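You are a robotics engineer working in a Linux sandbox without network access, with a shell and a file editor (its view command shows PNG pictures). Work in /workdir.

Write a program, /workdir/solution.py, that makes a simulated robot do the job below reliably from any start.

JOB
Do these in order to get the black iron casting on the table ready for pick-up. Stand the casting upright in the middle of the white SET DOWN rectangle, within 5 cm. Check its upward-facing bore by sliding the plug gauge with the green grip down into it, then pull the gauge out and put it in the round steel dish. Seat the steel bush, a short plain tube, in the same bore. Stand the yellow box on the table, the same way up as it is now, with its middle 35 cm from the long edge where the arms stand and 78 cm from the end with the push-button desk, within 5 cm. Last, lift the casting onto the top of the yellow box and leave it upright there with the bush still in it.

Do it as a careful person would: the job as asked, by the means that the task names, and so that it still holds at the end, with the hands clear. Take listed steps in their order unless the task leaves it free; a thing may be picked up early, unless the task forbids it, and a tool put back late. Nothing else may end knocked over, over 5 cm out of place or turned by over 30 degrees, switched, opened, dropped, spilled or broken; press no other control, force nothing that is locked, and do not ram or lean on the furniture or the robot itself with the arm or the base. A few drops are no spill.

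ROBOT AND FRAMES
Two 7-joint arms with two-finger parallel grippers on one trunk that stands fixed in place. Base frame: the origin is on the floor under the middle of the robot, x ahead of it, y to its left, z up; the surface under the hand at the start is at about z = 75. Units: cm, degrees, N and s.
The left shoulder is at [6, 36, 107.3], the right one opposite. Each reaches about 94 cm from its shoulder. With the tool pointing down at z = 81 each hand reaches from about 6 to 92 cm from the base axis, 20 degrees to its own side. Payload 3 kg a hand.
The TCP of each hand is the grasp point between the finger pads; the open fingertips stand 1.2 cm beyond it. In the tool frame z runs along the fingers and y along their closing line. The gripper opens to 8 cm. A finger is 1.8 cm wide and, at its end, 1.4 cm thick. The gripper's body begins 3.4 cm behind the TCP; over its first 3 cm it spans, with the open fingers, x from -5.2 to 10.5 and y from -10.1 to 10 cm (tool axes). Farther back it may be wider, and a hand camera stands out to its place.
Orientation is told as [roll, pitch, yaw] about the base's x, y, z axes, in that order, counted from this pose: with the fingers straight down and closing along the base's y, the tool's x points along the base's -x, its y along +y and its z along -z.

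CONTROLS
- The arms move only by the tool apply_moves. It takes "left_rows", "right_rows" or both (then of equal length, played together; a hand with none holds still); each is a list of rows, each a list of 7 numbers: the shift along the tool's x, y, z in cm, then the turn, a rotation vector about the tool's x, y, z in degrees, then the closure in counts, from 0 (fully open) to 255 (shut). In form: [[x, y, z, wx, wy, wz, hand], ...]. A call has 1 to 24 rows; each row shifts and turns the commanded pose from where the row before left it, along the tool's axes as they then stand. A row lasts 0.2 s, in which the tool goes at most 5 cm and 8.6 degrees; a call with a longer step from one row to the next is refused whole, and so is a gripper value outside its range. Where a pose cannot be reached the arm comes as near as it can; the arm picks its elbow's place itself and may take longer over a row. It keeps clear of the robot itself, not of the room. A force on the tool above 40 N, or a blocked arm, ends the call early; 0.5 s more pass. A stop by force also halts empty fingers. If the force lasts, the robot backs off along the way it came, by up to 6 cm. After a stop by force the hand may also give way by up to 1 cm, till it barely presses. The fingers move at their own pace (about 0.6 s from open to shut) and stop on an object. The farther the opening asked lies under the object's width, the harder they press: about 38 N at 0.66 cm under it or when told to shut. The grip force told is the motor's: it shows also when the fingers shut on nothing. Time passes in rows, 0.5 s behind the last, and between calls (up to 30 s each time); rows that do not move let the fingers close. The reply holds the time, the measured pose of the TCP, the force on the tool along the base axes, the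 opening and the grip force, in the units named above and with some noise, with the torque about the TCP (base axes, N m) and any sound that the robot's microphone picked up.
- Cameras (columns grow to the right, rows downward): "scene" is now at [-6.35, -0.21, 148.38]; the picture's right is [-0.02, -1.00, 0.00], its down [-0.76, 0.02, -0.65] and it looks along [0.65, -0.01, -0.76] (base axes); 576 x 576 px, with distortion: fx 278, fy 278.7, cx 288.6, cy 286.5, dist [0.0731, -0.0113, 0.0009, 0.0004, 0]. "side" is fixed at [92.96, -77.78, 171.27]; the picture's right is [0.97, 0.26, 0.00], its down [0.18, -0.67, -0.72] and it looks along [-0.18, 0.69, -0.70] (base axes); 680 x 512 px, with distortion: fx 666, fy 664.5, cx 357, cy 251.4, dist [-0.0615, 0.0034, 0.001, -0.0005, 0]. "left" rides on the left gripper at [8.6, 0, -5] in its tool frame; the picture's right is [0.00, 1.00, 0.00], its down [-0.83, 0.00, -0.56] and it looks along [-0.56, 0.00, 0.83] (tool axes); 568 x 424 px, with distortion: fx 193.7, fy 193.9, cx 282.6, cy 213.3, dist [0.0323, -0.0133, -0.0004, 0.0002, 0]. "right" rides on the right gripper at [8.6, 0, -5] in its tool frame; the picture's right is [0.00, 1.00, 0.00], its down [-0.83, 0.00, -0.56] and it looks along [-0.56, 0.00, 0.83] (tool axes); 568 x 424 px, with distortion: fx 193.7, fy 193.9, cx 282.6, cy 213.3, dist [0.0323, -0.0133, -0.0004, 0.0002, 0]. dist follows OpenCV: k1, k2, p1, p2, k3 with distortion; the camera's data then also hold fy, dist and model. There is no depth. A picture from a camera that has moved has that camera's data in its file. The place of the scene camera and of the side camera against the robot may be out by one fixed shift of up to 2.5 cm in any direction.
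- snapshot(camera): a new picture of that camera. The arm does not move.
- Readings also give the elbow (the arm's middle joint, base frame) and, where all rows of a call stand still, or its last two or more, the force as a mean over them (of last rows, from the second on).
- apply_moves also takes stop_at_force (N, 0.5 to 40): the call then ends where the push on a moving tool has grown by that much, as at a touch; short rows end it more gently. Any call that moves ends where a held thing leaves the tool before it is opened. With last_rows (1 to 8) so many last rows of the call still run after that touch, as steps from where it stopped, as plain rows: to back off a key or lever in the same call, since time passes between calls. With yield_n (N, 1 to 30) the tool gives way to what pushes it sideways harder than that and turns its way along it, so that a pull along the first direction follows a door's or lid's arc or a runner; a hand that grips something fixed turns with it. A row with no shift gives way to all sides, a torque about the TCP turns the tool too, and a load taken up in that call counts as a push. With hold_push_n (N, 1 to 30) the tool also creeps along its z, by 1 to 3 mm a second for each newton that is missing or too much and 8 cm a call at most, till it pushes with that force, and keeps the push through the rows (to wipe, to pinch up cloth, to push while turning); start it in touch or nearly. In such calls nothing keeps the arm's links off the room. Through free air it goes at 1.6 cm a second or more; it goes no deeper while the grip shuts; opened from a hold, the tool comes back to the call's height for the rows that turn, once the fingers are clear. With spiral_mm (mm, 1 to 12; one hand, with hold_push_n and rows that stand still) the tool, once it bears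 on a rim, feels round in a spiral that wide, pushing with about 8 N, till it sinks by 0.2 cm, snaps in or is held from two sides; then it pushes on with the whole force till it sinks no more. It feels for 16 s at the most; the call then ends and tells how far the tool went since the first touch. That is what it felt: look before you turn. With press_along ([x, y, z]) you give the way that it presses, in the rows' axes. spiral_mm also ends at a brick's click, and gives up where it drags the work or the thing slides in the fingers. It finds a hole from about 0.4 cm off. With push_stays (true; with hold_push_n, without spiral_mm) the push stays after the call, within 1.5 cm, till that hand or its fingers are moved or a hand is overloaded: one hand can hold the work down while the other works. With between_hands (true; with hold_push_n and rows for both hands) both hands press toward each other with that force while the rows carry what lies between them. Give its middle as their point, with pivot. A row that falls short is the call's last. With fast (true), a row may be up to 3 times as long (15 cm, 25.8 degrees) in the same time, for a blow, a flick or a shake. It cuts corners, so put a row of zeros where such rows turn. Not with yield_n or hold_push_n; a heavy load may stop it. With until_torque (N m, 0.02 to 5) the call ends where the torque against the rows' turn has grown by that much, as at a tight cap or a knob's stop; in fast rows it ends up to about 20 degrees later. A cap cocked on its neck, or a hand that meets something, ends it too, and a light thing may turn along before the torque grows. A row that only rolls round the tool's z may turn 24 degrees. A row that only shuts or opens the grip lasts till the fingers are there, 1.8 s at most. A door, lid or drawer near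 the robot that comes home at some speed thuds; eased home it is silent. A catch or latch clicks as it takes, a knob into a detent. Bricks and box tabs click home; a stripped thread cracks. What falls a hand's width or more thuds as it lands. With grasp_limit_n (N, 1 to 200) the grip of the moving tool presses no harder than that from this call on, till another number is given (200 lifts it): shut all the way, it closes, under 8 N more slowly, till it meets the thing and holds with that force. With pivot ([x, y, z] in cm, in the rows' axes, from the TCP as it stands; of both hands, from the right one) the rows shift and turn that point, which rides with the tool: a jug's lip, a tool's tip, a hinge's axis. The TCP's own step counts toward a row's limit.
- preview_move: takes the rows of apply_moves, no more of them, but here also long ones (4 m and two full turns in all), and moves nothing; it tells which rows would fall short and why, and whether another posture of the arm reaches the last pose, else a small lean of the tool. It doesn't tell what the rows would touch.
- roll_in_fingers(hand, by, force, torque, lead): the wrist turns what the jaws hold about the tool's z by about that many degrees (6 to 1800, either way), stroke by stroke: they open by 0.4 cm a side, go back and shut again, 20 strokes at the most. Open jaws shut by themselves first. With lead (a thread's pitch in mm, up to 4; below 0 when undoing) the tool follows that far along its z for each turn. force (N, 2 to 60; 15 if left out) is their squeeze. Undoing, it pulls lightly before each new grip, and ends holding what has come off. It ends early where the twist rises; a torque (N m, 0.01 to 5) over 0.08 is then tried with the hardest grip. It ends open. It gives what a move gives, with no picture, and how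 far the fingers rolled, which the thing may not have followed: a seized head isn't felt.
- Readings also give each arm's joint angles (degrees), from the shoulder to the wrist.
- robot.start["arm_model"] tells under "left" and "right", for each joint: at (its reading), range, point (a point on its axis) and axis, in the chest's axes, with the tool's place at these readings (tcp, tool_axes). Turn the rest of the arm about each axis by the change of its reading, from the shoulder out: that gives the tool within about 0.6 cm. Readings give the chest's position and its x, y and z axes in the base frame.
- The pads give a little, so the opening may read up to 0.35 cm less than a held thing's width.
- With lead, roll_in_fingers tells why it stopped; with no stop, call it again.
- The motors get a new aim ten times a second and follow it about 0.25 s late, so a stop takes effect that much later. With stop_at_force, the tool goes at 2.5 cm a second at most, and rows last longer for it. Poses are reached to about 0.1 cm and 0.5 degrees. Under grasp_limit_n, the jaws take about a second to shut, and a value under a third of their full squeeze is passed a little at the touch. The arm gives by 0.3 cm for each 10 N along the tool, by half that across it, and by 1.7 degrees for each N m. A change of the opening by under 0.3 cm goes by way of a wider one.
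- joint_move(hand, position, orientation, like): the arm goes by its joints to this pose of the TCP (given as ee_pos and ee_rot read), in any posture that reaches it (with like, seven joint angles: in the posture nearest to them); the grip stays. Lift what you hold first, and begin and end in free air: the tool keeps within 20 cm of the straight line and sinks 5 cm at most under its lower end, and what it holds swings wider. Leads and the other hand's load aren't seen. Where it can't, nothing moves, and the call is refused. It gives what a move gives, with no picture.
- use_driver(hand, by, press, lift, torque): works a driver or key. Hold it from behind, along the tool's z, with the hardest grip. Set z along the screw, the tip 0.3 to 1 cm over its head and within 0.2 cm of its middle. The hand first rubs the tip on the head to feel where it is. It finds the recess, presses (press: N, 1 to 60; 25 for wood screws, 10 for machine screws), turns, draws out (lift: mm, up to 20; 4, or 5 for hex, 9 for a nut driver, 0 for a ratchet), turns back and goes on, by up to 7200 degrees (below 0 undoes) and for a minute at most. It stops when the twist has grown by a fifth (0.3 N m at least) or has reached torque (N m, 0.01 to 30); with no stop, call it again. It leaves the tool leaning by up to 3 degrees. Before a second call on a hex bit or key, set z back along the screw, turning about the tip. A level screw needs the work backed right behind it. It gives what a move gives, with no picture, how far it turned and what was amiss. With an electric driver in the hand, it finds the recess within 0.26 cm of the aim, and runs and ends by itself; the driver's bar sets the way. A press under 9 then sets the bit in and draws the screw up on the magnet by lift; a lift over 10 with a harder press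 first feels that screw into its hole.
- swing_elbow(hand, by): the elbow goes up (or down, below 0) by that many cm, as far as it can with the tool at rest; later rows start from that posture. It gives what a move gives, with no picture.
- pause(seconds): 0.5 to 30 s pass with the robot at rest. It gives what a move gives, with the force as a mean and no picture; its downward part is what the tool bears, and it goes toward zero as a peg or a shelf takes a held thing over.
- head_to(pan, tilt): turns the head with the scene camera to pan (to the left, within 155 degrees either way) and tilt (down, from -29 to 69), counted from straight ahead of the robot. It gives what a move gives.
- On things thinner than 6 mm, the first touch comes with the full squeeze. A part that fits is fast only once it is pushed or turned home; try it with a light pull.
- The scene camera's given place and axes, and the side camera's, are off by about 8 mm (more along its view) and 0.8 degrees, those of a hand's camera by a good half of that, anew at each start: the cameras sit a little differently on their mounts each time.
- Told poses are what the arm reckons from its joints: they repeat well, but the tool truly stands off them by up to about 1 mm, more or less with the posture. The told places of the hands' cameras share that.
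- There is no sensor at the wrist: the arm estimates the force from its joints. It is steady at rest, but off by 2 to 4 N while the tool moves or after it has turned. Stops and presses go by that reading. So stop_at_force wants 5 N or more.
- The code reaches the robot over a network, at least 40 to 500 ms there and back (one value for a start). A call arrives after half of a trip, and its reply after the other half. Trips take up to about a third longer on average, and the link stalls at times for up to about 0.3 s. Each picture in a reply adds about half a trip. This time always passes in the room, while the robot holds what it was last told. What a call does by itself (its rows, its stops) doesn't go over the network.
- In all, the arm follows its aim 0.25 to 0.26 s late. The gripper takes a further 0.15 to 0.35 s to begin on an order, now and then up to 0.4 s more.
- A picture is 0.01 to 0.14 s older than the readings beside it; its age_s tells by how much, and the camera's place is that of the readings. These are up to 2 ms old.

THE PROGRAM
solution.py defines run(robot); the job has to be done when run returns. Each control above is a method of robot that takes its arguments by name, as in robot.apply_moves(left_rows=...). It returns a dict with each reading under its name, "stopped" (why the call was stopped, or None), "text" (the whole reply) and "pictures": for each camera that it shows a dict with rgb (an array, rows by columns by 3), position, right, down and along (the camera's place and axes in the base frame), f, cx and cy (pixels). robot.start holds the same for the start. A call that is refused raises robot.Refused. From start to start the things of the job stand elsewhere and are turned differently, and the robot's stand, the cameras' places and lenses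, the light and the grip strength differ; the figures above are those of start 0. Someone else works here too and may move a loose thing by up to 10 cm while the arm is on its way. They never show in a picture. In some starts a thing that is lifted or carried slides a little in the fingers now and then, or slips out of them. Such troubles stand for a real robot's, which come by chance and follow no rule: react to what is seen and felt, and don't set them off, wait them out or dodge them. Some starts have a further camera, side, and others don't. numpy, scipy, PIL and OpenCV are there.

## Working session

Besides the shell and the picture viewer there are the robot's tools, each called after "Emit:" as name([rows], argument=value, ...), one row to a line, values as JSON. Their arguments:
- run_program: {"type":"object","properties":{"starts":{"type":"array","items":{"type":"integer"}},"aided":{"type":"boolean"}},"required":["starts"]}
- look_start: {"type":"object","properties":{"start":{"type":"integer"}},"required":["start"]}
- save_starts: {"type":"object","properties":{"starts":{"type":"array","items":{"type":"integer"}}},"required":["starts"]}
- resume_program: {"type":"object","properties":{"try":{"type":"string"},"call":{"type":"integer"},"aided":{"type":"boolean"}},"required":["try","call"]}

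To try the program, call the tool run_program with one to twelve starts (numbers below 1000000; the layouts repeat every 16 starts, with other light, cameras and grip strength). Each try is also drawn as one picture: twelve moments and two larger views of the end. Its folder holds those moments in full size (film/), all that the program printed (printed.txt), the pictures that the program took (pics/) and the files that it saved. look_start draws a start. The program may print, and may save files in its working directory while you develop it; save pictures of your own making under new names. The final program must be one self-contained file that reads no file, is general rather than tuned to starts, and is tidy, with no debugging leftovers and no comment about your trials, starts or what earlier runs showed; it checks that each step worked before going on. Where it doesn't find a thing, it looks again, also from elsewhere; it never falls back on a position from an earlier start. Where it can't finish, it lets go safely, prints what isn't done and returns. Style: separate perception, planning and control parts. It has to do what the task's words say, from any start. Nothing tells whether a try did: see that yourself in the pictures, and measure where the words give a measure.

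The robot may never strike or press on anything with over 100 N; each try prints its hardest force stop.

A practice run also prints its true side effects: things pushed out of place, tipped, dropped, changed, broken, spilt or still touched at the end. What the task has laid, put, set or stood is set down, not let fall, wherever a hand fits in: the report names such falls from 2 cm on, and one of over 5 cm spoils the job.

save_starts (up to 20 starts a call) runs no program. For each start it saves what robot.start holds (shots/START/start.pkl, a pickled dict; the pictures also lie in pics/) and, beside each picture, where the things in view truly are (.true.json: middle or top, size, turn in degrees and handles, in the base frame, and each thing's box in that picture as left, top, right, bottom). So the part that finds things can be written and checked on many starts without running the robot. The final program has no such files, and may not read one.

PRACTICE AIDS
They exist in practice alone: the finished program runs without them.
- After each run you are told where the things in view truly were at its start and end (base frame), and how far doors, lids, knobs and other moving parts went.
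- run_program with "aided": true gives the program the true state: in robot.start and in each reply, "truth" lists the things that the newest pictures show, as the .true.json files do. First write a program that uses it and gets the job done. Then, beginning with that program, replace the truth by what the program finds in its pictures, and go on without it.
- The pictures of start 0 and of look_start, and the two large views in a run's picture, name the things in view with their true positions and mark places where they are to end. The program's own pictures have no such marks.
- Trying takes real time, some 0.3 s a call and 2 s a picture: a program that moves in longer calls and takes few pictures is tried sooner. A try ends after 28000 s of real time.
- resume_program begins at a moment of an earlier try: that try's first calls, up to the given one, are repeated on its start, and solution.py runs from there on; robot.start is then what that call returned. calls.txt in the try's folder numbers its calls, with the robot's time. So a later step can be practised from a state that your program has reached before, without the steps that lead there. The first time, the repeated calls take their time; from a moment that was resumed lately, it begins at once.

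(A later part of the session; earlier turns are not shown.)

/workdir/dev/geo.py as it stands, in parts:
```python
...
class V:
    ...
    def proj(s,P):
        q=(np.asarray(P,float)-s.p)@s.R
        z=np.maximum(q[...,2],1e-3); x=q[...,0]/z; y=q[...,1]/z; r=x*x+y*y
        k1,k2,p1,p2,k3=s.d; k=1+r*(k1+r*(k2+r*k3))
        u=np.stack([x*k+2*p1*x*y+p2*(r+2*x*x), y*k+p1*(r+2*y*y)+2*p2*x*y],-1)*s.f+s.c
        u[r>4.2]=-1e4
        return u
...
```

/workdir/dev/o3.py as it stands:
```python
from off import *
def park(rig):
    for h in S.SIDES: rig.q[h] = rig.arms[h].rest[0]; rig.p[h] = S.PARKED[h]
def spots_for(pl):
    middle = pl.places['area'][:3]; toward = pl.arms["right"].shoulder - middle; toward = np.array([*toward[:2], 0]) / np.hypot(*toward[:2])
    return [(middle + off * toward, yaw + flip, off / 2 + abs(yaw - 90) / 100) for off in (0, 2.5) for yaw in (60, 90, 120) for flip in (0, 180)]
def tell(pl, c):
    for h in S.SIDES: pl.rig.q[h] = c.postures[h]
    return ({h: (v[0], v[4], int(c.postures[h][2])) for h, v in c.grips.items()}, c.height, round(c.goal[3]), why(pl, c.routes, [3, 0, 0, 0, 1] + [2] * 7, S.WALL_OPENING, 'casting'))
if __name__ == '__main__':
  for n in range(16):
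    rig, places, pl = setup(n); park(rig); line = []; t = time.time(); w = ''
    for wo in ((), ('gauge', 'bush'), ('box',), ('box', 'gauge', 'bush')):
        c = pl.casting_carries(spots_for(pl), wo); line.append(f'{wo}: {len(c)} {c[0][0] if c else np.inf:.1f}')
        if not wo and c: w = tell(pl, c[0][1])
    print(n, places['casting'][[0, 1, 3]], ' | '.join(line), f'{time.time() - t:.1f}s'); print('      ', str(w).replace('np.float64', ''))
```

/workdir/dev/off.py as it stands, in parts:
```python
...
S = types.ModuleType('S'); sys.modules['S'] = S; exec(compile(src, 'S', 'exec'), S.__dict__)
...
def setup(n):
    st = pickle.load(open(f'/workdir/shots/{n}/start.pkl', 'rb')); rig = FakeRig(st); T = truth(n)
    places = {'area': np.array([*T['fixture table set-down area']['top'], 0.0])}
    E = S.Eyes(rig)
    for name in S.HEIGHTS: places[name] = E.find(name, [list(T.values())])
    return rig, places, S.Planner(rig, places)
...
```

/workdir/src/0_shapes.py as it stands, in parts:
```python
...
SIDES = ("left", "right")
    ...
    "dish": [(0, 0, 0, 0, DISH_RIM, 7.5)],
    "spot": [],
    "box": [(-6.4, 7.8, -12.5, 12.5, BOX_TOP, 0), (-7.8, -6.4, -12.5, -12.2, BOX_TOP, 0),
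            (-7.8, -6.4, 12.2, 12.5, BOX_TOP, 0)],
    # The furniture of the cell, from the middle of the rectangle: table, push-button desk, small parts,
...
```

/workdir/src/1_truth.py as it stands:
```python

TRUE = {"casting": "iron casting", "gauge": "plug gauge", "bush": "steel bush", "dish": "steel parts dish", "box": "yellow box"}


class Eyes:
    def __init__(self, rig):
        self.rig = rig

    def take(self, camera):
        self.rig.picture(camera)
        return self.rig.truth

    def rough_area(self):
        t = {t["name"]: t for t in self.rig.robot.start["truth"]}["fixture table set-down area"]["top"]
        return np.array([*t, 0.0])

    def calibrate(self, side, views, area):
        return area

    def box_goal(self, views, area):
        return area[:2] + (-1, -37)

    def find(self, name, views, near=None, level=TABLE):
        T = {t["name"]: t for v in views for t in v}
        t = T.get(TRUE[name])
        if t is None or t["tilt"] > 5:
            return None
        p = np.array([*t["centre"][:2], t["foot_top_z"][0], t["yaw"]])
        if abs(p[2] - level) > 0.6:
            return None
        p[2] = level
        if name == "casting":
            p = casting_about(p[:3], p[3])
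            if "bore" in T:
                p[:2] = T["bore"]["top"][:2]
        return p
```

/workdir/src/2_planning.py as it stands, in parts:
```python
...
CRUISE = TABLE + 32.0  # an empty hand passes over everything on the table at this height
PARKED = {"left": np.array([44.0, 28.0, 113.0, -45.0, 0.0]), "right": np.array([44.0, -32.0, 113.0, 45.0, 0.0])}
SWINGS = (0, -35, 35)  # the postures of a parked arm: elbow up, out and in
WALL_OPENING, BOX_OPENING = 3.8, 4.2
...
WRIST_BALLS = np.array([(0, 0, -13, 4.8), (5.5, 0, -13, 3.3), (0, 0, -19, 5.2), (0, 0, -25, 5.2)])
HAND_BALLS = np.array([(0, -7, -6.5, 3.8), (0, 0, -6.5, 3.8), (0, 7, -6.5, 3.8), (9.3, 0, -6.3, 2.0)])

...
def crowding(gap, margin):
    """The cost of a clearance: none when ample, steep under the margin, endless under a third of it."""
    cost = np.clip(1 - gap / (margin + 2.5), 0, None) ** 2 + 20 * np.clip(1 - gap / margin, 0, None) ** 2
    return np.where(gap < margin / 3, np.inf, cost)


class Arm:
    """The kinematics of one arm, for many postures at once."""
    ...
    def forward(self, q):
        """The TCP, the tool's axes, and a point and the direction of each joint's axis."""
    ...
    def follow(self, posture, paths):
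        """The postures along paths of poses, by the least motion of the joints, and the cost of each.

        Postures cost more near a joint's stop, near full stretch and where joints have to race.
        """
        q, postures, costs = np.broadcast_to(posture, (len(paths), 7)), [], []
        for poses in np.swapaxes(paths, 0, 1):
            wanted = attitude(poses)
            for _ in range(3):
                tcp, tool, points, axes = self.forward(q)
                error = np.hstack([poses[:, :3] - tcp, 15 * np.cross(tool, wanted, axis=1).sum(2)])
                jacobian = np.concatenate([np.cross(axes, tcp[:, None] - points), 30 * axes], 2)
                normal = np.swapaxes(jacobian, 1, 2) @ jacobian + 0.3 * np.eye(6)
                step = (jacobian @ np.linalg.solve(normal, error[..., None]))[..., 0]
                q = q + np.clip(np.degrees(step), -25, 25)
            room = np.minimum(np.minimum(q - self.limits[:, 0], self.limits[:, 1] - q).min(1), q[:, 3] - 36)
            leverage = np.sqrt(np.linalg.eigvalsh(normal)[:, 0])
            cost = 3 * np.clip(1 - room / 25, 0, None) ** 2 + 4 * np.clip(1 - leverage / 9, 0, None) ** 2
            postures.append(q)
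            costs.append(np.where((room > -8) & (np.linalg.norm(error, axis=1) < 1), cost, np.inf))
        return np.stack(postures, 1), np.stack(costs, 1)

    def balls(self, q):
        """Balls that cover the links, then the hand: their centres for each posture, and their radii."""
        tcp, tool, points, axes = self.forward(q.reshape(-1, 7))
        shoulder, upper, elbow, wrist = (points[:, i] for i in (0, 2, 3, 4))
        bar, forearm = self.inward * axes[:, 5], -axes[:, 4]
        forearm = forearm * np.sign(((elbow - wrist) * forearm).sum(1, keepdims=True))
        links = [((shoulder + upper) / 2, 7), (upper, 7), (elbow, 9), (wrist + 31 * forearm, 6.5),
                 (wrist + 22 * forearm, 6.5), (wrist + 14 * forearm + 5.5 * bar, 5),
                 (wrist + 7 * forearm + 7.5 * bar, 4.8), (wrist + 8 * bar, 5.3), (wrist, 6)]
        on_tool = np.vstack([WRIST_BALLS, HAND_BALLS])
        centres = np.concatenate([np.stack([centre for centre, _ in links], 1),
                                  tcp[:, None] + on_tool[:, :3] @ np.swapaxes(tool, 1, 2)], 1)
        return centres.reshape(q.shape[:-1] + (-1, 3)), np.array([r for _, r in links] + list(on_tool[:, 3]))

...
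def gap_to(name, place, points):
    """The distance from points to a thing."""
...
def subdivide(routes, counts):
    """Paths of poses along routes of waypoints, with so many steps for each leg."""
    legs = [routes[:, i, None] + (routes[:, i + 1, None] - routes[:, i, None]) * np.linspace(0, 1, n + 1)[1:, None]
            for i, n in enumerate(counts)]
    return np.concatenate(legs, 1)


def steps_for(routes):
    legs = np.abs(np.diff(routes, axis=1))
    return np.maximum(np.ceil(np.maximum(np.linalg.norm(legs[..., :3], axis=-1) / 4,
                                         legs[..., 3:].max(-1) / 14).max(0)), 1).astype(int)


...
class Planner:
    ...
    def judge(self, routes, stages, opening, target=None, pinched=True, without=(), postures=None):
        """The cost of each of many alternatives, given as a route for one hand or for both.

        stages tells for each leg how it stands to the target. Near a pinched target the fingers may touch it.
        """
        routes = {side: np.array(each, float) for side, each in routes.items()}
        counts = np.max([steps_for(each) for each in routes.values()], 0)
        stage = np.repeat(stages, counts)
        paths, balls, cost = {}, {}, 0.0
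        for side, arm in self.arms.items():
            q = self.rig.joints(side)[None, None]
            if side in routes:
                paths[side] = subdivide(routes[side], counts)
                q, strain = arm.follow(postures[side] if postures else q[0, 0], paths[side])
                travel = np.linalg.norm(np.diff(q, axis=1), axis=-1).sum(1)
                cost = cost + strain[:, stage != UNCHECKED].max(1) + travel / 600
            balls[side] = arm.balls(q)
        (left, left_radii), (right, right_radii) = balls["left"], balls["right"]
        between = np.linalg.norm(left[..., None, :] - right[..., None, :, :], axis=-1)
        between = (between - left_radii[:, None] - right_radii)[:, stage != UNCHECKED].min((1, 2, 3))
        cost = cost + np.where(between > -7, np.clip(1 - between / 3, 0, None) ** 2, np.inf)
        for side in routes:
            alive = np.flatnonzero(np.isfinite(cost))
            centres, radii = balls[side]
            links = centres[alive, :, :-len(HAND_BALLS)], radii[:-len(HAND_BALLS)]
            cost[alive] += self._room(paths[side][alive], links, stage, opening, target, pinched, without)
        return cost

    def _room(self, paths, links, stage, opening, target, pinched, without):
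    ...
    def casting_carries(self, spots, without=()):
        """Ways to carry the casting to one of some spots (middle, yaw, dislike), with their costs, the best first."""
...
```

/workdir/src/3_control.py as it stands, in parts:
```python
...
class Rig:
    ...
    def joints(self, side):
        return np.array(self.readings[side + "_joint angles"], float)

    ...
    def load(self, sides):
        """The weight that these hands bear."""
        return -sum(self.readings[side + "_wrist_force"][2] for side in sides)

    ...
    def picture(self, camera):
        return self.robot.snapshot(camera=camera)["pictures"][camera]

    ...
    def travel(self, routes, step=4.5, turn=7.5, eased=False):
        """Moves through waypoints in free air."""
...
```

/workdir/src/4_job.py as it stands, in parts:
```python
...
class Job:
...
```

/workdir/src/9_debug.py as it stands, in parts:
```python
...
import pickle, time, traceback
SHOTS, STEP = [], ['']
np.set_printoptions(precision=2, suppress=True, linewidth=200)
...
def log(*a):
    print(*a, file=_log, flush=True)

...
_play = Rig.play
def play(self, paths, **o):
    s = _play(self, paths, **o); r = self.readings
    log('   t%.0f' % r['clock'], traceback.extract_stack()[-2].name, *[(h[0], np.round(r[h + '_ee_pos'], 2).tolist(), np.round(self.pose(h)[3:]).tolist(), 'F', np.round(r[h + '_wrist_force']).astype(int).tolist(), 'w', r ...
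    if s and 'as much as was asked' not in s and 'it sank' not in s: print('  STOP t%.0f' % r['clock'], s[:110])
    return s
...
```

```bash
cd /workdir; cat > dev/tl.sh <<'EOF'
#!/bin/bash
# tail of a run's log: tl.sh RUN N
tail -n ${2:-8} /workdir/runs/$1/log.txt | sed "s/'//g; s/np.float64//g; s/array//g" | cut -c1-${3:-330}
EOF
chmod +x dev/tl.sh; for r in 3 4 5 7; do echo == $r; dev/tl.sh 018_start$r 8; done; tail -5 runs/018_start4/calls.txt | cut -c1-300; python - <<'EOF'
import pickle
for s in pickle.load(open('/workdir/runs/018_start7/shots.pkl','rb')):
    print(s['clock'], s['step'], s['cam'], [(t['centre'],t['yaw']) for t in s['truth'] if t['name']=='steel bush'])
EOF
```

```text
== 3
find [box, (75.0)] -> [ 73.  -28.4  75.    0. ] (0.0s)
   t81 travel (l, [62.48, -15.97, 96.69], [-180.0, -50.0], F, [5, -1, 8], w, 4.19, 0, q, [34, 36, 15, 92, -80, 41, -76]) 
   t84 feel (l, [65.97, -15.95, 93.8], [-180.0, -50.0], F, [-1, -2, 2], w, 4.19, 0, q, [34, 43, 14, 86, -81, 40, -78]) 
   t86 set_opening (l, [65.95, -15.97, 93.81], [-180.0, -50.0], F, [1, -3, 2], w, 0.19, 26, q, [34, 43, 14, 86, -81, 40, -78]) 
   t88 travel (l, [68.47, -21.92, 93.82], [-180.0, -50.0], F, [0, 2, 1], w, 0.19, 26, q, [37, 55, 16, 65, -75, 45, -87]) 
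   t90 set_opening (l, [68.42, -21.99, 93.79], [-180.0, -50.0], F, [-2, -1, 1], w, 4.19, 0, q, [37, 55, 16, 65, -75, 45, -87]) 
   t92 travel (l, [61.6, -21.94, 99.56], [-180.0, -50.0], F, [0, -1, 0], w, 4.19, 0, q, [39, 41, 17, 81, -74, 48, -83]) 
   t93 travel (l, [61.56, -21.96, 100.0], [-45.0, 0.0], F, [0, -1, 0], w, 4.19, 0, q, [38, 40, 17, 81, -74, 48, -83]) the left hand fell short
== 4
survey [] -> None (0.3s)
STEP casting_to_area
   t47 travel (l, [43.94, 27.96, 112.98], [-45.0, 0.0], F, [2, 1, -1], w, 7.99, 0, q, [-7, -32, 16, 140, 9, 71, -41]) 
casting_carries [] -> (98, ((7.5), {left: ([-0.3,  4.5,  8.4,  0. , 26. ]), right: ([  5. ,  -3.5,   4.2, 180. ,  28. ])}, (88.5), ([ 60.65,  20.5 ,  75.  , -90.  ]))) (3.3s)
blockers [] -> () (3.3s)
in_reach [] -> True (0.0s)
   t59 set_opening (l, [44.0, 28.01, 113.0], [-45.0, 0.0], F, [1, 2, 0], w, 3.79, 0, q, [-16, -33, 23, 140, 13, 72, -45]) (r, [43.97, -31.95, 113.04], [45.0, 0.0], F, [0, -1, -1], w, 3.84, 0, q, [-17, -34, 20, 141, 11, 72, -49]) 
   t63 travel (l, [43.87, 28.04, 112.94], [-45.0, -0.0], F, [0, 2, -1], w, 3.79, 0, q, [69, -46, -45, 138, -32, 80, -4]) (r, [43.97, -31.88, 113.02], [45.0, -0.0], F, [-1, -2, -2], w, 3.84, 0, q, [-17, -34, 20, 140, 11, 72, -49]) stopped in row 1 (left hand): the arm was blocked (forearm on something outside); the commanded pose
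== 5
STEP move_box
   t286 travel (l, [44.05, 27.92, 112.94], [-45.0, 0.0], F, [3, -3, -3], w, 3.75, 0, q, [32, -32, -18, 140, -10, 71, -24]) 
   t291 travel (r, [74.21, -38.97, 117.47], [30.0, 10.0], F, [0, 0, 0], w, 3.2, 0, q, [3, 18, -9, 82, 8, 73, -37]) 
   t295 travel (r, [77.26, -27.53, 117.48], [-60.0, 10.0], F, [2, 1, 3], w, 3.2, 0, q, [20, 31, -17, 62, 0, 84, 66]) 
find [box, 75.0] -> [ 81.4 -34.9  75.  180. ] (0.0s)
box_slide [] -> (right, ([ -5.2,  11.5,  21.3, 180. ,  12. ]), 2.0) (0.2s)
   t298 set_opening (r, [77.26, -27.56, 117.48], [-60.0, 10.0], F, [3, 1, 3], w, 4.2, 0, q, [20, 31, -17, 62, 0, 84, 66]) 
   t302 travel (r, [84.32, -45.29, 117.37], [-0.0, 12.0], F, [2, 1, 2], w, 4.2, 0, q, [-5, 53, -7, 25, 7, 90, -5]) the right hand fell short
== 7
take_peg [left, bush, 24] -> (0.39, ([ 61.2 , -10.3 ,  80.41, -90.  ,  24.  ])) (0.1s)
   t151 set_opening (l, [43.95, 28.0, 112.98], [-45.0, 0.0], F, [0, -2, -2], w, 5.21, 0, q, [7, -31, 4, 140, 2, 70, -35]) 
   t154 travel (l, [61.28, -10.31, 89.58], [-90.0, 24.0], F, [-3, -2, -2], w, 5.21, 0, q, [23, 37, 17, 98, 17, 32, -68]) 
find [bush, (75.0)] -> [ 61.2 -10.3  75.  -88. ] (0.0s)
   t156 travel (l, [61.26, -10.34, 83.39], [-90.0, 24.0], F, [-3, 0, 0], w, 5.21, 0, q, [23, 44, 18, 97, 16, 27, -70]) 
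   t156 travel (l, [61.25, -10.3, 83.34], [-90.0, 24.0], F, [-3, -1, 0], w, 5.21, 0, q, [23, 44, 18, 97, 16, 27, -70]) 
   t158 feel (l, [61.26, -10.19, 80.59], [-90.0, 24.0], F, [0, 1, -3], w, 5.21, 0, q, [23, 47, 18, 96, 16, 25, -71]) 
   t160 set_opening (l, [61.25, -10.19, 80.58], [-90.0, 24.0], F, [0, 1, -3], w, 0.0, 17, q, [23, 47, 18, 96, 16, 25, -71]) 
23 53.8 s joint_move
24 55.6 s joint_move
25 56.1 s preview_move
26 58.6 s apply_moves
27 62.9 s apply_moves
6.2 survey right [([61.2, -10.3, 77.6], -88.0)]
8.5 survey right [([61.2, -10.3, 77.6], -88.0)]
11.3 survey right [([61.2, -10.3, 77.6], -88.0)]
14.2 survey right [([61.2, -10.3, 77.6], -88.0)]
24.0 survey left [([61.2, -10.3, 77.6], -88.0)]
26.8 survey left [([61.2, -10.3, 77.6], -88.0)]
30.0 survey left [([61.2, -10.3, 77.6], -88.0)]
32.9 survey left [([61.2, -10.3, 77.6], -88.0)]
51.5 casting_to_area left [([61.2, -10.3, 77.6], -88.0)]
51.5 casting_to_area right [([61.2, -10.3, 77.6], -88.0)]
85.5 casting_to_area left [([61.2, -10.3, 77.6], -88.0)]
89.0 casting_to_area left [([61.2, -10.3, 77.6], -88.0)]
98.3 check_bore left [([61.2, -10.3, 77.6], -88.0)]
109.3 check_bore left [([61.2, -10.3, 77.6], -88.0)]
123.9 gauge_to_dish left [([61.2, -10.3, 77.6], -88.0)]
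133.0 gauge_to_dish left [([61.2, -10.3, 77.6], -88.0)]
140.1 gauge_to_dish left [([61.2, -10.3, 77.6], -88.0)]
154.3 seat_bush left [([61.2, -10.3, 77.6], -88.0)]
```

```bash
cd /workdir/dev; python - <<'EOF'
from off import *
rig, places, pl = setup(4)
c, r = pl.arms['left'].balls(np.array([[69, -46, -45, 138, -32, 80, -4.]]))
print(np.c_[c[0], r][:10]); print(places['area'])
print(pl.arms['left'].forward(np.array([[69, -46, -45, 138, -32, 80, -4.]]))[2])
EOF
grep -A3 -i "blocked" ../runs/006_start7/printed.txt | cut -c1-400 | head; ls ../runs/018_start4/film ../runs/009_start0/pics | head -40
```

```text
[[  1.95  46.61 118.26   7.  ]
 [ -2.12  57.22 129.24   7.  ]
 [  4.77  55.52 133.44   9.  ]
 [ 14.04  53.26 139.09   6.5 ]
 [ 20.79  47.53 137.51   6.5 ]
 [ 23.23  38.25 136.02   5.  ]
 [ 27.19  32.27 134.76   4.8 ]
 [ 32.12  27.44 133.52   5.3 ]
 [ 37.31  33.52 133.64   6.  ]
 [ 44.08  27.92 125.93   4.8 ]]
[61. 17. 75.  0.]
[[[  6.01  36.   107.29]
  [  6.01  36.   107.29]
  [ -2.12  57.22 129.24]
  [  4.77  55.52 133.44]
  [ 37.31  33.52 133.64]
  [ 37.31  33.52 133.64]
  [ 44.1   27.95 122.93]]]
STOPPED stopped in row 13 (left hand): the arm was blocked (forearm on something outside); the commanded pose is now the measured one
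go left [ 50.  14. 112.] err [-0.65  3.33  1.02] 11.92 F [-2.2, -0.6, -0.5] T [0.37, -0.07, 0.19] w 8.01 0.0 q [46.6, -26.1, -32.0, 141.3, 37.8, 49.5, -85.2] t 8.6 []
go right [ 50. -12. 105.] err [0.04 0.13 0.01] 0.22 F [-0.3, 2.5, 1.0] T [-0.07, -0.04, 0.01] w 8.01 0.1 q [13.7, -6.5, 14.7, 129.2, 2.0, 57.3, -62.6] t 12.5 []
go right [ 50. -12. 105.] err [-0.02 -0.03 -0.03] 0.22 F [1.3, -4.2, 3.3] T [0.14, 0.23, -0.08] w 8.01 0.0 q [4.0, -7.3, 24.0, 129.7, 3.5, 56.9, 115.9] t 17.8 []
../runs/009_start0/pics:
000_left.json
000_left.png
000_right.json
000_right.png
000_scene.json
000_scene.png
000_side.json
000_side.png
002_scene.json
002_scene.png
004_scene.json
004_scene.png
006_scene.json
006_scene.png
008_scene.json
008_scene.png
010_scene.json
010_scene.png
012_scene.json
012_scene.png
014_scene.json
014_scene.png
016_scene.json
016_scene.png
018_scene.json
018_scene.png
020_scene.json
020_scene.png
030_left.json
030_left.png
035_left.json
035_left.png
039_left.json
039_left.png
046_left.json
046_left.png
060_left.json
060_left.png
069_left.json
```

View /workdir/runs/018_start4/film.png

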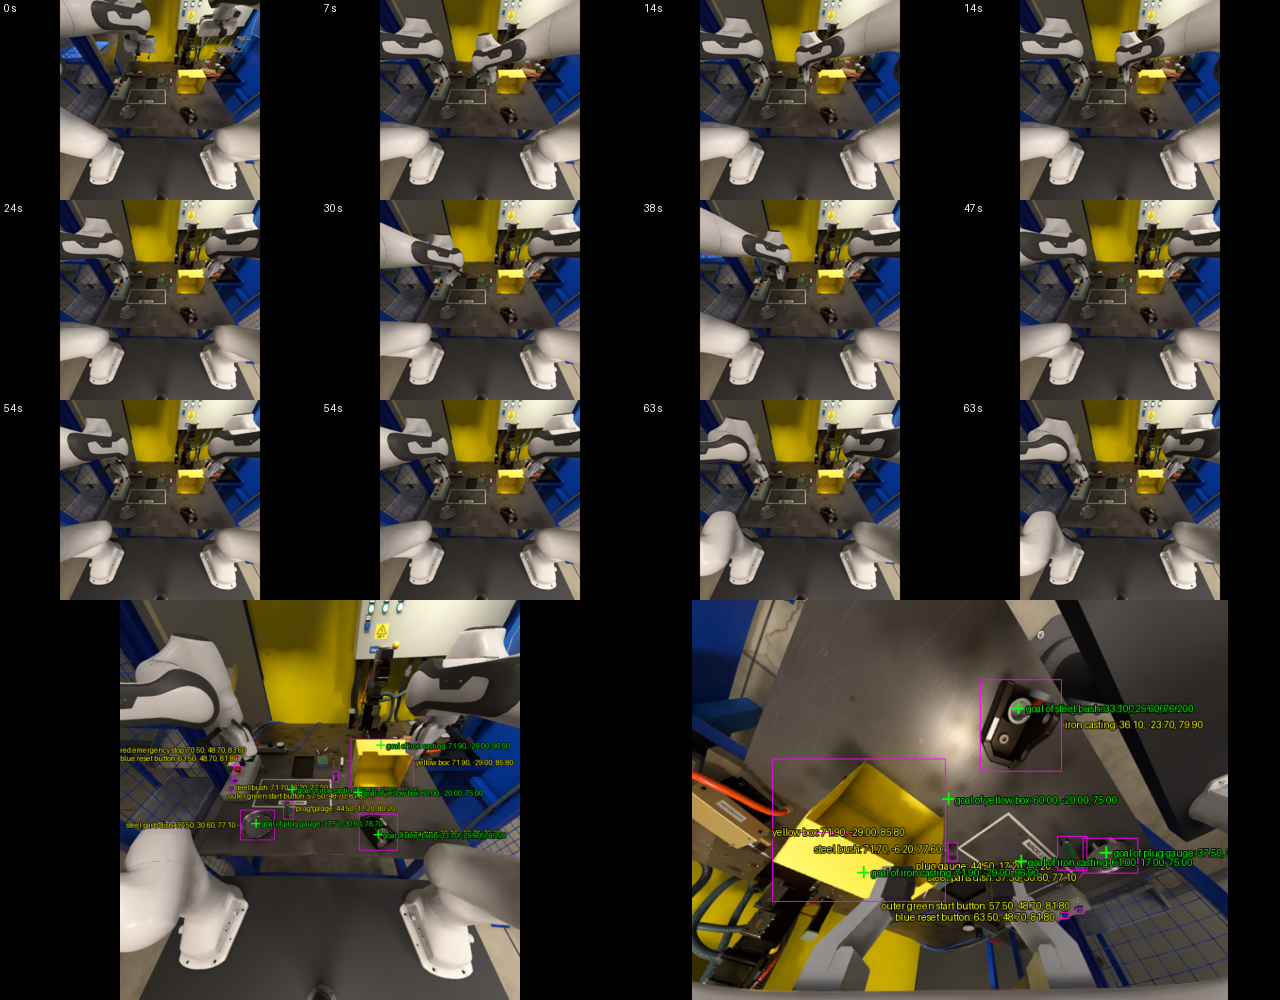

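```bash
cd /workdir/dev; python - <<'EOF'
from o3 import *
rig, places, pl = setup(4); park(rig)
c = pl.casting_carries(spots_for(pl))[0][1]
R = {h: np.array([c.routes[h][:5]]) for h in S.SIDES}; counts = np.max([S.steps_for(e) for e in R.values()], 0)
Q = {}; 
for h in S.SIDES:
    print(np.array(c.routes[h][:6]))
    Q[h], st = pl.arms[h].follow(c.postures[h], S.subdivide(R[h], counts))
(l, lr), (r, rr) = pl.arms['left'].balls(Q['left']), pl.arms['right'].balls(Q['right'])
b = (np.linalg.norm(l[..., None, :] - r[..., None, :, :], axis=-1) - lr[:, None] - rr)[0]
for i in range(len(b)): print(np.round(Q['left'][0, i]).astype(int), np.round(Q['right'][0, i]).astype(int), round(b[i].min(), 1), np.unravel_index(b[i].argmin(), b[i].shape))
EOF
```

```text
[[ 44.    28.   113.   -45.     0.  ]
 [ 44.    28.   113.   -45.     0.  ]
 [ 27.67 -23.32 103.    27.    26.  ]
 [ 27.67 -23.32  99.59  27.    26.  ]
 [ 30.79 -21.73  92.4   27.    26.  ]
 [ 30.79 -21.73  83.4   27.    26.  ]]
[[ 44.   -32.   113.    45.     0.  ]
 [ 44.   -32.   113.    45.     0.  ]
 [ 42.49 -24.74 103.   207.    28.  ]
 [ 42.49 -24.74  95.26 207.    28.  ]
 [ 39.14 -26.45  88.2  207.    28.  ]
 [ 39.14 -26.45  79.2  207.    28.  ]]
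[-18 -34  25 140  15  72 -46] [-20 -34  22 140  13  72 -50] 32.4 (np.int64(7), np.int64(7))
[-17 -37  29 142  19  71 -39] [-16 -34  19 142  13  70 -61] 29.8 (np.int64(7), np.int64(7))
[-15 -39  32 143  23  69 -31] [-13 -34  17 144  14  68 -72] 27.3 (np.int64(7), np.int64(7))
[-14 -41  37 145  26  67 -23] [-10 -33  14 145  15  67 -84] 25.0 (np.int64(7), np.int64(7))
[-13 -42  41 145  30  64 -14] [ -7 -32  11 145  15  67 -95] 23.0 (np.int64(7), np.int64(7))
[-12 -43  47 145  33  62  -6] [  -4  -30    9  145   16   68 -106] 21.1 (np.int64(7), np.int64(6))
[-13 -44  53 143  35  60   3] [  -2  -28    7  144   15   69 -117] 19.3 (np.int64(7), np.int64(6))
[-14 -45  59 141  37  58  13] [   1  -26    5  143   15   71 -127] 17.4 (np.int64(13), np.int64(7))
[-16 -46  65 138  38  57  22] [   3  -23    4  141   14   73 -137] 14.8 (np.int64(11), np.int64(7))
[-20 -47  72 134  38  58  31] [   5  -20    3  139   12   76 -146] 11.0 (np.int64(12), np.int64(6))
[-23 -49  78 129  38  59  40] [   6  -18    3  137   10   78 -156] 7.7 (np.int64(12), np.int64(6))
[-28 -52  83 123  38  61  49] [   8  -15    3  135    8   80 -164] 4.8 (np.int64(12), np.int64(5))
[-32 -55  87 116  38  65  58] [  10  -12    4  134    5   82 -172] 2.9 (np.int64(12), np.int64(5))
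[-37 -59  91 107  38  69  67] [  11  -10    5  133    1   84 -180] 3.0 (np.int64(12), np.int64(4))
[-42 -62  94  97  37  75  75] [  13   -9    6  132   -3   84 -187] 0.9 (np.int64(7), np.int64(0))
[-42 -63  96  98  38  73  75] [  13   -6    6  135   -3   78 -187] 1.3 (np.int64(7), np.int64(0))
[-43 -63  97  99  39  72  75] [  13   -2    6  137   -4   72 -186] 2.0 (np.int64(7), np.int64(0))
[-43 -65  99 101  40  69  75] [  13   -1    6  141   -4   68 -186] 3.9 (np.int64(12), np.int64(0))
[-45 -66 101 102  42  66  74] [  13    0    6  144   -4   64 -186] 4.4 (np.int64(12), np.int64(5))
[-46 -67 103 104  43  63  73] [  13    1    5  147   -5   60 -185] 3.3 (np.int64(12), np.int64(5))
```

```bash
cd /workdir/dev; cat > p2.py <<'EOF'

import pickle
def run(robot):
    job = Job(robot); rig = job.rig; pl = job.planner; out = []
    rig.travel({h: [PARKED[h]] for h in SIDES})
    for pose in ([50, -5, 115, 150, 40], [50, -8, 120, 170, 80], [55, -8, 125, 170, 110]):
        rig.travel({'right': [np.array(pose, float)]}); out.append(rig.picture('right'))
    pickle.dump(out, open('pics.pkl', 'wb'))
EOF
cd ..; cat src/0_shapes.py src/1_truth.py src/2_planning.py src/3_control.py src/4_job.py dev/p2.py > solution.py; sed -i 's/\[50, -5, 115, 150, 40\], \[50, -8, 120, 170, 80\], \[55, -8, 125, 170, 110\]/[55, -8, 115, 0, -35], [50, -10, 120, 0, -55], [50, -10, 125, 0, -65]/' solution.py; sed -i 's/        return self.robot.snapshot(camera=camera)\["pictures"\]\[camera\]/        return self.robot.snapshot(camera=camera)["pictures"][camera]/' solution.py; python - <<'EOF'
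import json,glob
for n in range(16):
    j=json.load(open(f'/workdir/shots/{n}/pics/000_scene.json')); s=glob.glob(f'/workdir/shots/{n}/pics/000_side.json')
    print(n,j['position'], json.load(open(s[0]))['position'] if s else None)
EOF
```

```text
0 [-6.35, -0.21, 148.38] [92.96, -77.78, 171.27]
1 [-5.84, -0.66, 149.1] [10.88, -77.29, 154.72]
2 [-5.02, 0.11, 150.46] [122.36, 36.33, 184.15]
3 [-5.76, 0.23, 149.21] [127.8, -52.97, 171.91]
4 [-6.37, 0.26, 148.36] [131.41, 49.79, 168.29]
5 [-6.81, 0.35, 147.85] [121.61, 48.92, 182.19]
6 [-5.84, -0.57, 149.09] [109.62, 61.87, 173.39]
7 [-5.81, 1.04, 149.19] [123.27, -2.61, 181.58]
8 [-6.26, 1.11, 148.57] [118.98, -42.88, 188.87]
9 [-6.48, 1.56, 148.38] [116.1, 35.41, 184.85]
10 [-6.28, -0.38, 148.48] [36.3, -90.78, 156.12]
11 [-6.52, -0.36, 148.18] [116.42, -40.76, 187.35]
12 [-6.7, 1.43, 148.08] [116.65, -57.22, 185.4]
13 [-7.0, 0.64, 147.63] [119.71, 97.12, 199.5]
14 [-5.44, 1.68, 149.91] [126.55, 27.0, 182.37]
15 [-6.76, 1.16, 147.97] [38.69, -87.41, 165.2]
```

Emit:
run_program(starts=[0], aided=true)

```text
start 0: the program ran to its end; ended at 10 s after 7 calls; force stops 0; side effects: none; picture: runs/019_start0/film.png
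truly, at the start (base frame, cm): iron casting middle [43.8, -7.3, 79.9], turned -53.0 degrees; fixture table set-down area top [66.0, 12.0, 75.0], turned -180.0 degrees; plug gauge middle [46.2, 7.0, 80.2], turned 77.0 degrees; bore top [41.4, -4.7, 76.2], turned -53.0 degrees; steel parts dish middle [43.7, 25.0, 77.1], turned 170.0 degrees; steel bush middle [57.4, -18.4, 77.6], turned 65.0 degrees; yellow box middle [83.9, -29.7, 85.8], turned 89.0 degrees; fixture table top [88.0, -2.0, 75.0], turned -180.0 degrees
truly, at the end (base frame, cm): iron casting middle [43.8, -7.3, 79.9], turned -53.0 degrees; fixture table set-down area top [66.0, 12.0, 75.0], turned -180.0 degrees; plug gauge middle [46.2, 7.0, 80.2], turned 77.0 degrees; bore top [41.4, -4.7, 76.2], turned -53.0 degrees; steel parts dish middle [43.7, 25.0, 77.1], turned 170.0 degrees; steel bush middle [57.4, -18.4, 77.6], turned 65.0 degrees; yellow box middle [83.9, -29.7, 85.8], turned 89.0 degrees; fixture table top [88.0, -2.0, 75.0], turned -180.0 degrees; outer green start button middle [62.5, 43.7, 81.8], slid to -0.0 (shut 0.0, open 0.4); blue reset button middle [68.5, 43.7, 81.8], slid to -0.0 (shut 0.0, open 0.4)
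truly, parts that move: outer green start button slides from 0 (shut) to 4 (open) mm: -0 at the start, -0 to -0 on the way, -0 at the end; blue reset button slides from 0 (shut) to 4 (open) mm: -0 at the start, -0 to -0 on the way, -0 at the end
```

```bash
cd /workdir/dev; python - <<'EOF'
import pickle, cv2, numpy as np
from geo import V
P = pickle.load(open('../runs/019_start0/pics.pkl','rb')); ims=[]
for p in P[1:]:
    v=V(p); im=cv2.resize(np.ascontiguousarray(p['rgb'][...,::-1]),None,fx=1.6,fy=1.6)
    for z in range(70,160,10):
        for y in (-10,-5,0,5,10):
            u=v.proj(np.array([[-10,y,z]]))[0]*1.6; cv2.circle(im,(int(u[0]),int(u[1])),2,(0,255,0),-1)
        cv2.putText(im,str(z),(int(u[0])+4,int(u[1])),0,0.4,(0,255,255))
    ims.append(im)
cv2.imwrite('../v/pole.png',np.hstack(ims))
EOF
```

```text
(no output)
```

View /workdir/v/pole.png

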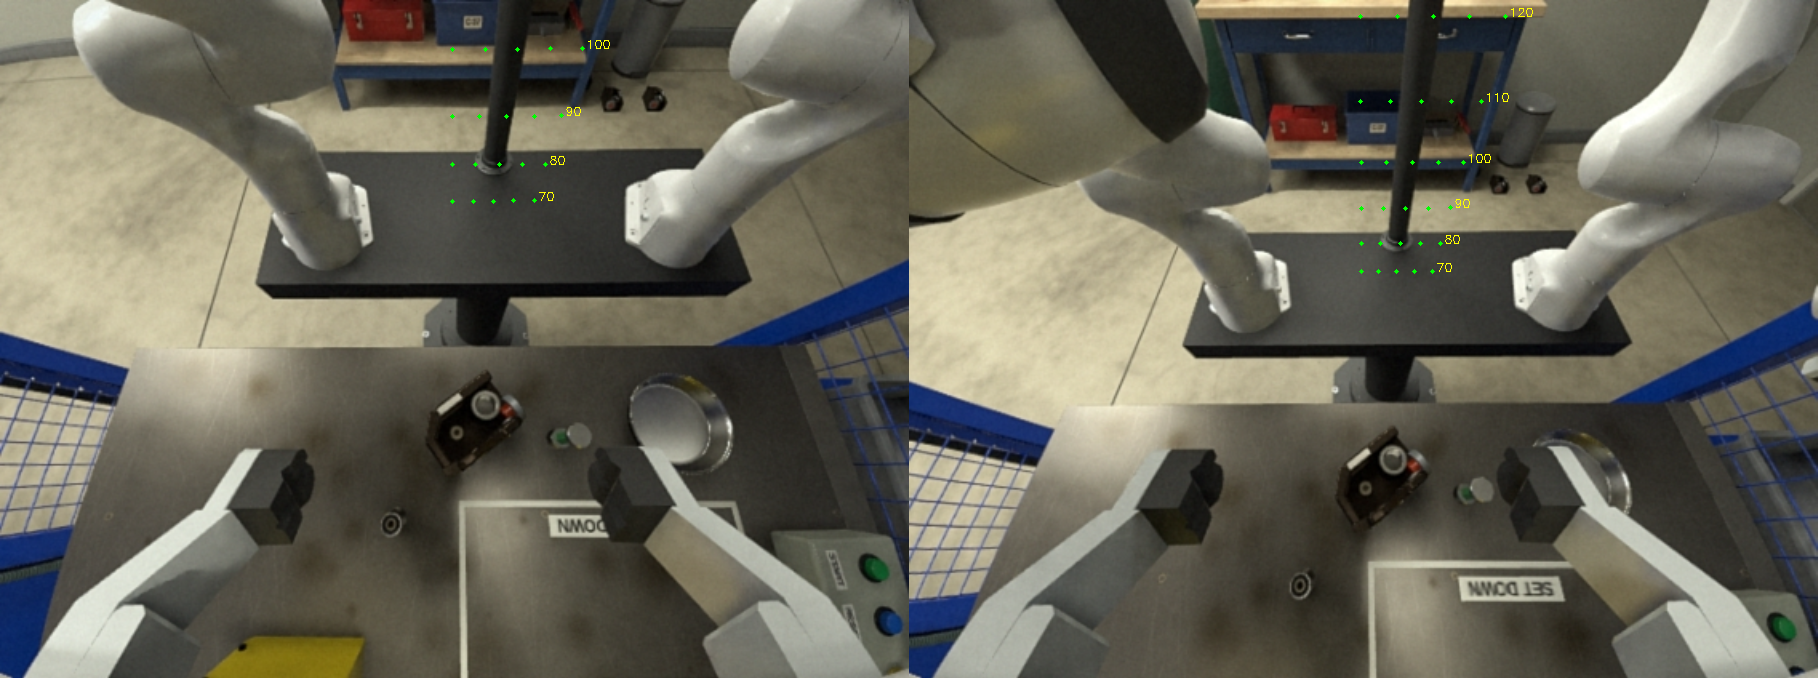

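```bash
cd /workdir; python - <<'EOF'
p='src/2_planning.py'; s=open(p).read()
s=s.replace("np.where((room > -8) & (np.linalg.norm(error, axis=1) < 1), cost, np.inf)","np.where((room > 2) & (np.linalg.norm(error, axis=1) < 0.5), cost, np.inf)")
s=s.replace("links = [((shoulder + upper) / 2, 7), (upper, 7),","links = [(shoulder - (0, 0, 18), 8), (shoulder, 10), ((shoulder + upper) / 2, 7.5), (upper, 7),\n                ")
s=s.replace('''        cost = cost + np.where(between > -7, np.clip(1 - between / 3, 0, None) ** 2, np.inf)
''','''        cost = cost + np.where(between > -2.5, 1.5 * np.clip(1 - between / 3, 0, None) ** 2, np.inf)
''')
s=s.replace('''            cost[alive] += self._room(''','''            cost[alive] += crowding((gap_to("pole", POLE, links[0]) - links[1]).min((1, 2), initial=np.inf), 3.0)
            cost[alive] += self._room(''')
s=s.replace("SWINGS = (0, -35, 35)  # the postures of a parked arm: elbow up, out and in","SWINGS = (0, -35, 35, 65)  # the postures of a parked arm: elbow up, out, in and farther in")
s=s.replace('"right": np.array([44.0, -32.0, 113.0, 45.0, 0.0])}','"right": np.array([42.0, -44.0, 113.0, 40.0, 0.0])}')
s=s.replace('''HAND_BALLS = np.array(''','''POLE = np.array([-13.0, 0.0, 0.0, 0.0])  # it carries the robot's head
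HAND_BALLS = np.array(''')
open(p,'w').write(s)
p='src/0_shapes.py'; s=open(p).read()
s=s.replace('''    "spot": [],
''','''    "spot": [],
    "pole": [(0, 0, 0, 0, 160, 3.5)],
''')
open(p,'w').write(s)
p='src/9_debug.py'; s=open(p).read()
s=s.replace('''    s = _play(self, paths, **o); r = self.readings
''','''    if not ARMS: ARMS.update({h: Arm(h, self.robot.start) for h in SIDES})
    pred = {h: ARMS[h].follow(self.joints(h), np.array([paths[h]]))[0][0, -1] for h in paths}
    s = _play(self, paths, **o); r = self.readings
    for h in paths:
        if not s and np.abs(pred[h] - self.joints(h)).max() > 12: print('  POSTURE t%.0f' % r['clock'], STEP[0], h, np.round(pred[h]).astype(int), np.round(self.joints(h)).astype(int))
''').replace("SHOTS, STEP = [], ['']","SHOTS, STEP, ARMS = [], [''], {}")
open(p,'w').write(s)
EOF
cd dev; sed -i "s/for wo in ((), ('gauge', 'bush'), ('box',), ('box', 'gauge', 'bush')):/for wo in ((), ('box', 'gauge', 'bush')):/; s/if not wo and c: w/if c and not w: w/" o3.py; python o3.py | cut -c1-330
```

```text
0 [ 41.4  -4.7 -53. ] (): 105 4.5 | ('box', 'gauge', 'bush'): 184 3.2 6.1s
       ({'left': ((-0.3), (14.0), 1), 'right': ((5.0), (28.0), 24)}, (88.5), -90, 'left strain 0.3 leg4 q[26, 17, 16, 138, -9, 12, -4] | right strain 0.0 leg1 q[-20, -35, 23, 149, 30, 66, -98] | right hand-casting 0.71 leg4 pt[ 2.5 -8.  -3.8] | between 0.86 leg7 balls 9,9')
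1 [  54.1  -20.4 -111. ] (): 30 15.9 | ('box', 'gauge', 'bush'): 131 4.2 5.0s
       ({'left': ((-0.3), (14.0), 25), 'right': ((5.0), (28.0), 11)}, (78.5), -60, 'left strain 0.2 leg1 q[18, 49, 43, 64, -20, 70, -57] | left hand-box 0.49 leg4 pt[  2.7  10.3 -10. ] | right strain 0.3 leg4 q[6, 19, 10, 143, 88, 19, -139] | right hand-casting 0.71 leg4 pt[ 2.5 -8.  -3.8] | between -2.37 leg5 balls 9,9')
2 [ 55.1 -11.4 166. ] (): 216 3.7 | ('box', 'gauge', 'bush'): 179 3.6 7.3s
       ({'right': ((-0.3), (20.0), 24), 'left': ((5.0), (22.0), -23)}, (88.5), 90, 'left strain 0.2 leg4 q[52, 36, -11, 120, -38, 7, 67] | left hand-casting 0.55 leg4 pt[-2.5 -8.  -3.8] | right strain 0.0 leg0 q[-42, -38, 24, 142, 15, 74, -66] | between 2.62 leg5 balls 14,9')
3 [ 50.3 -31.2  81. ] (): 0 inf | ('box', 'gauge', 'bush'): 355 3.0 8.0s
       ({'right': ((-0.3), (20.0), 11), 'left': ((5.0), (22.0), 25)}, (78.5), 90, 'left strain 0.0 leg1 q[16, 45, 45, 77, -16, 54, -43] | left hand-casting 0.55 leg4 pt[-2.5 -8.  -3.8] | left hand-bush 1.05 leg8 pt[ 0.9 -1.9  1.2] | left hand-box 0.00 leg6 pt[ 2.5 10.  -3.8] | right strain 0.2 leg3 q[-1, -10, 5, 156, 37, 35, -10
4 [ 33.1 -25.6  27. ] (): 0 inf | ('box', 'gauge', 'bush'): 0 inf 0.8s
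       
5 [  46.5   10.7 -100. ] (): 0 inf | ('box', 'gauge', 'bush'): 540 2.8 4.6s
       ({'left': ((-0.3), (20.0), 25), 'right': ((5.0), (22.0), 11)}, (78.5), -90, 'left strain 0.0 leg0 q[-18, -34, 25, 140, 15, 72, -46] | right strain 0.5 leg3 q[5, 8, 43, 141, 23, 16, -54] | right hand-casting 0.55 leg4 pt[-2.5 -8.  -3.8] | right hand-gauge 0.00 leg4 pt[ 2.7   6.18 -5.8 ] | between 2.66 leg10 balls 9,14')
6 [ 42.6  -2.7 -90. ] (): 85 4.9 | ('box', 'gauge', 'bush'): 393 3.9 6.3s
       ({'left': ((-0.3), (42.0), 1), 'right': ((5.0), (28.0), -11)}, (88.5), -90, 'left strain 0.0 leg0 q[11, -31, 1, 140, 1, 71, -34] | right strain 0.6 leg3 q[58, -11, -23, 158, 51, 24, -100] | right hand-casting 0.71 leg4 pt[ 2.5 -8.  -3.8] | between 1.85 leg4 balls 9,9')
7 [ 47.9 -11.3 142. ] (): 120 4.4 | ('box', 'gauge', 'bush'): 200 4.2 6.7s
       ({'right': ((-0.3), (28.0), 24), 'left': ((5.0), (22.0), -23)}, (88.5), 90, 'left strain 0.8 leg3 q[51, 11, -5, 139, -12, 9, 19] | left hand-casting 0.55 leg4 pt[-2.5 -8.  -3.8] | right strain 0.0 leg0 q[-42, -38, 24, 142, 15, 74, -66] | between 2.42 leg8 balls 9,9')
8 [ 46.3 -19.1 -63. ] (): 86 4.3 | ('box', 'gauge', 'bush'): 263 2.8 6.6s
       ({'left': ((-0.3), (26.0), 1), 'right': ((5.0), (28.0), 24)}, (88.5), -60, 'left strain 0.1 leg7 q[9, 15, 26, 125, 17, 19, -43] | right strain 0.0 leg10 q[20, 62, 23, 71, 11, 49, -95] | right hand-casting 0.71 leg4 pt[ 2.5 -8.  -3.8] | between 2.03 leg10 balls 9,9')
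9 [ 40.4  -3.5 178. ] (): 42 6.2 | ('box', 'gauge', 'bush'): 127 5.8 6.0s
       ({'right': ((-0.3), (20.0), 24), 'left': ((5.0), (22.0), 25)}, (88.5), 120, 'left strain 1.7 leg8 q[-39, -4, 71, 153, 38, 9, -41] | left hand-casting 0.55 leg4 pt[-2.5 -8.  -3.8] | right strain 0.0 leg0 q[-42, -38, 24, 142, 15, 74, -66] | between 2.11 leg9 balls 9,9')
10 [ 43.1 -20.1  29. ] (): 0 inf | ('box', 'gauge', 'bush'): 207 7.5 3.7s
       ({'right': ((-0.3), (26.0), 24), 'left': ((5.0), (28.0), 37)}, (78.5), 90, 'left strain 0.2 leg1 q[11, 52, 53, 68, -12, 80, -96] | left hand-casting 0.71 leg4 pt[ 2.5 -8.  -3.8] | left hand-gauge 0.00 leg7 pt[  2.5 -10.   -3.8] | left hand-box 0.00 leg3 pt[ 0.  10.  -3.8] | right strain 2.3 leg4 q[-39, -13, 85, 157, 101, 
11 [ 49.4  -1.5 -96. ] (): 450 3.3 | ('box', 'gauge', 'bush'): 540 3.0 8.4s
       ({'left': ((-0.3), (20.0), 37), 'right': ((5.0), (22.0), 24)}, (78.5), -60, 'left strain 0.1 leg1 q[-28, 4, 60, 124, 17, 46, -71] | right strain 0.4 leg3 q[-12, 11, 49, 146, 34, 14, -81] | right hand-casting 0.55 leg4 pt[-2.5 -8.  -3.8] | between 2.78 leg11 balls 9,9')
12 [ 43.1 -22.8  73. ] (): 118 5.6 | ('box', 'gauge', 'bush'): 230 5.0 5.8s
       ({'right': ((-0.3), (28.0), 24), 'left': ((5.0), (22.0), 25)}, (88.5), 90, 'left strain 0.0 leg0 q[-18, -34, 25, 140, 15, 72, -46] | left hand-casting 0.55 leg4 pt[-2.5 -8.  -3.8] | right strain 1.9 leg2 q[-10, -41, 21, 169, 54, 51, -101] | between 2.90 leg4 balls 9,9')
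13 [ 33.1  -2.1 -75. ] (): 125 6.4 | ('box', 'gauge', 'bush'): 260 5.5 6.0s
       ({'left': ((-0.3), (42.0), 25), 'right': ((5.0), (28.0), 24)}, (88.5), -90, 'left strain 0.6 leg1 q[13, -36, 25, 160, 57, 37, -74] | right strain 1.1 leg2 q[4, -29, 34, 164, 62, 49, -115] | right hand-casting 0.71 leg4 pt[ 2.5 -8.  -3.8] | between 1.46 leg4 balls 10,9')
14 [39.9 -7.9 96. ] (): 296 4.4 | ('box', 'gauge', 'bush'): 320 4.3 7.5s
       ({'right': ((-0.3), (28.0), 24), 'left': ((5.0), (22.0), 37)}, (78.5), 90, 'left strain 0.7 leg3 q[-18, 11, 62, 143, 18, 15, -58] | left hand-casting 0.55 leg4 pt[-2.5 -8.  -3.8] | right strain 0.6 leg4 q[1, 8, 42, 154, 82, 17, -133] | between 3.66 leg7 balls 9,9')
15 [36.  -2.9 82. ] (): 311 6.7 | ('box', 'gauge', 'bush'): 431 5.8 7.5s
       ({'right': ((-0.3), (14.0), -11), 'left': ((5.0), (28.0), 1)}, (88.5), 90, 'left strain 0.1 leg4 q[48, 22, -3, 137, 85, 23, -133] | left hand-casting 0.71 leg4 pt[ 2.5 -8.  -3.8] | right strain 1.7 leg4 q[44, 9, 15, 156, 47, 5, -70] | between 0.03 leg9 balls 9,13')
```

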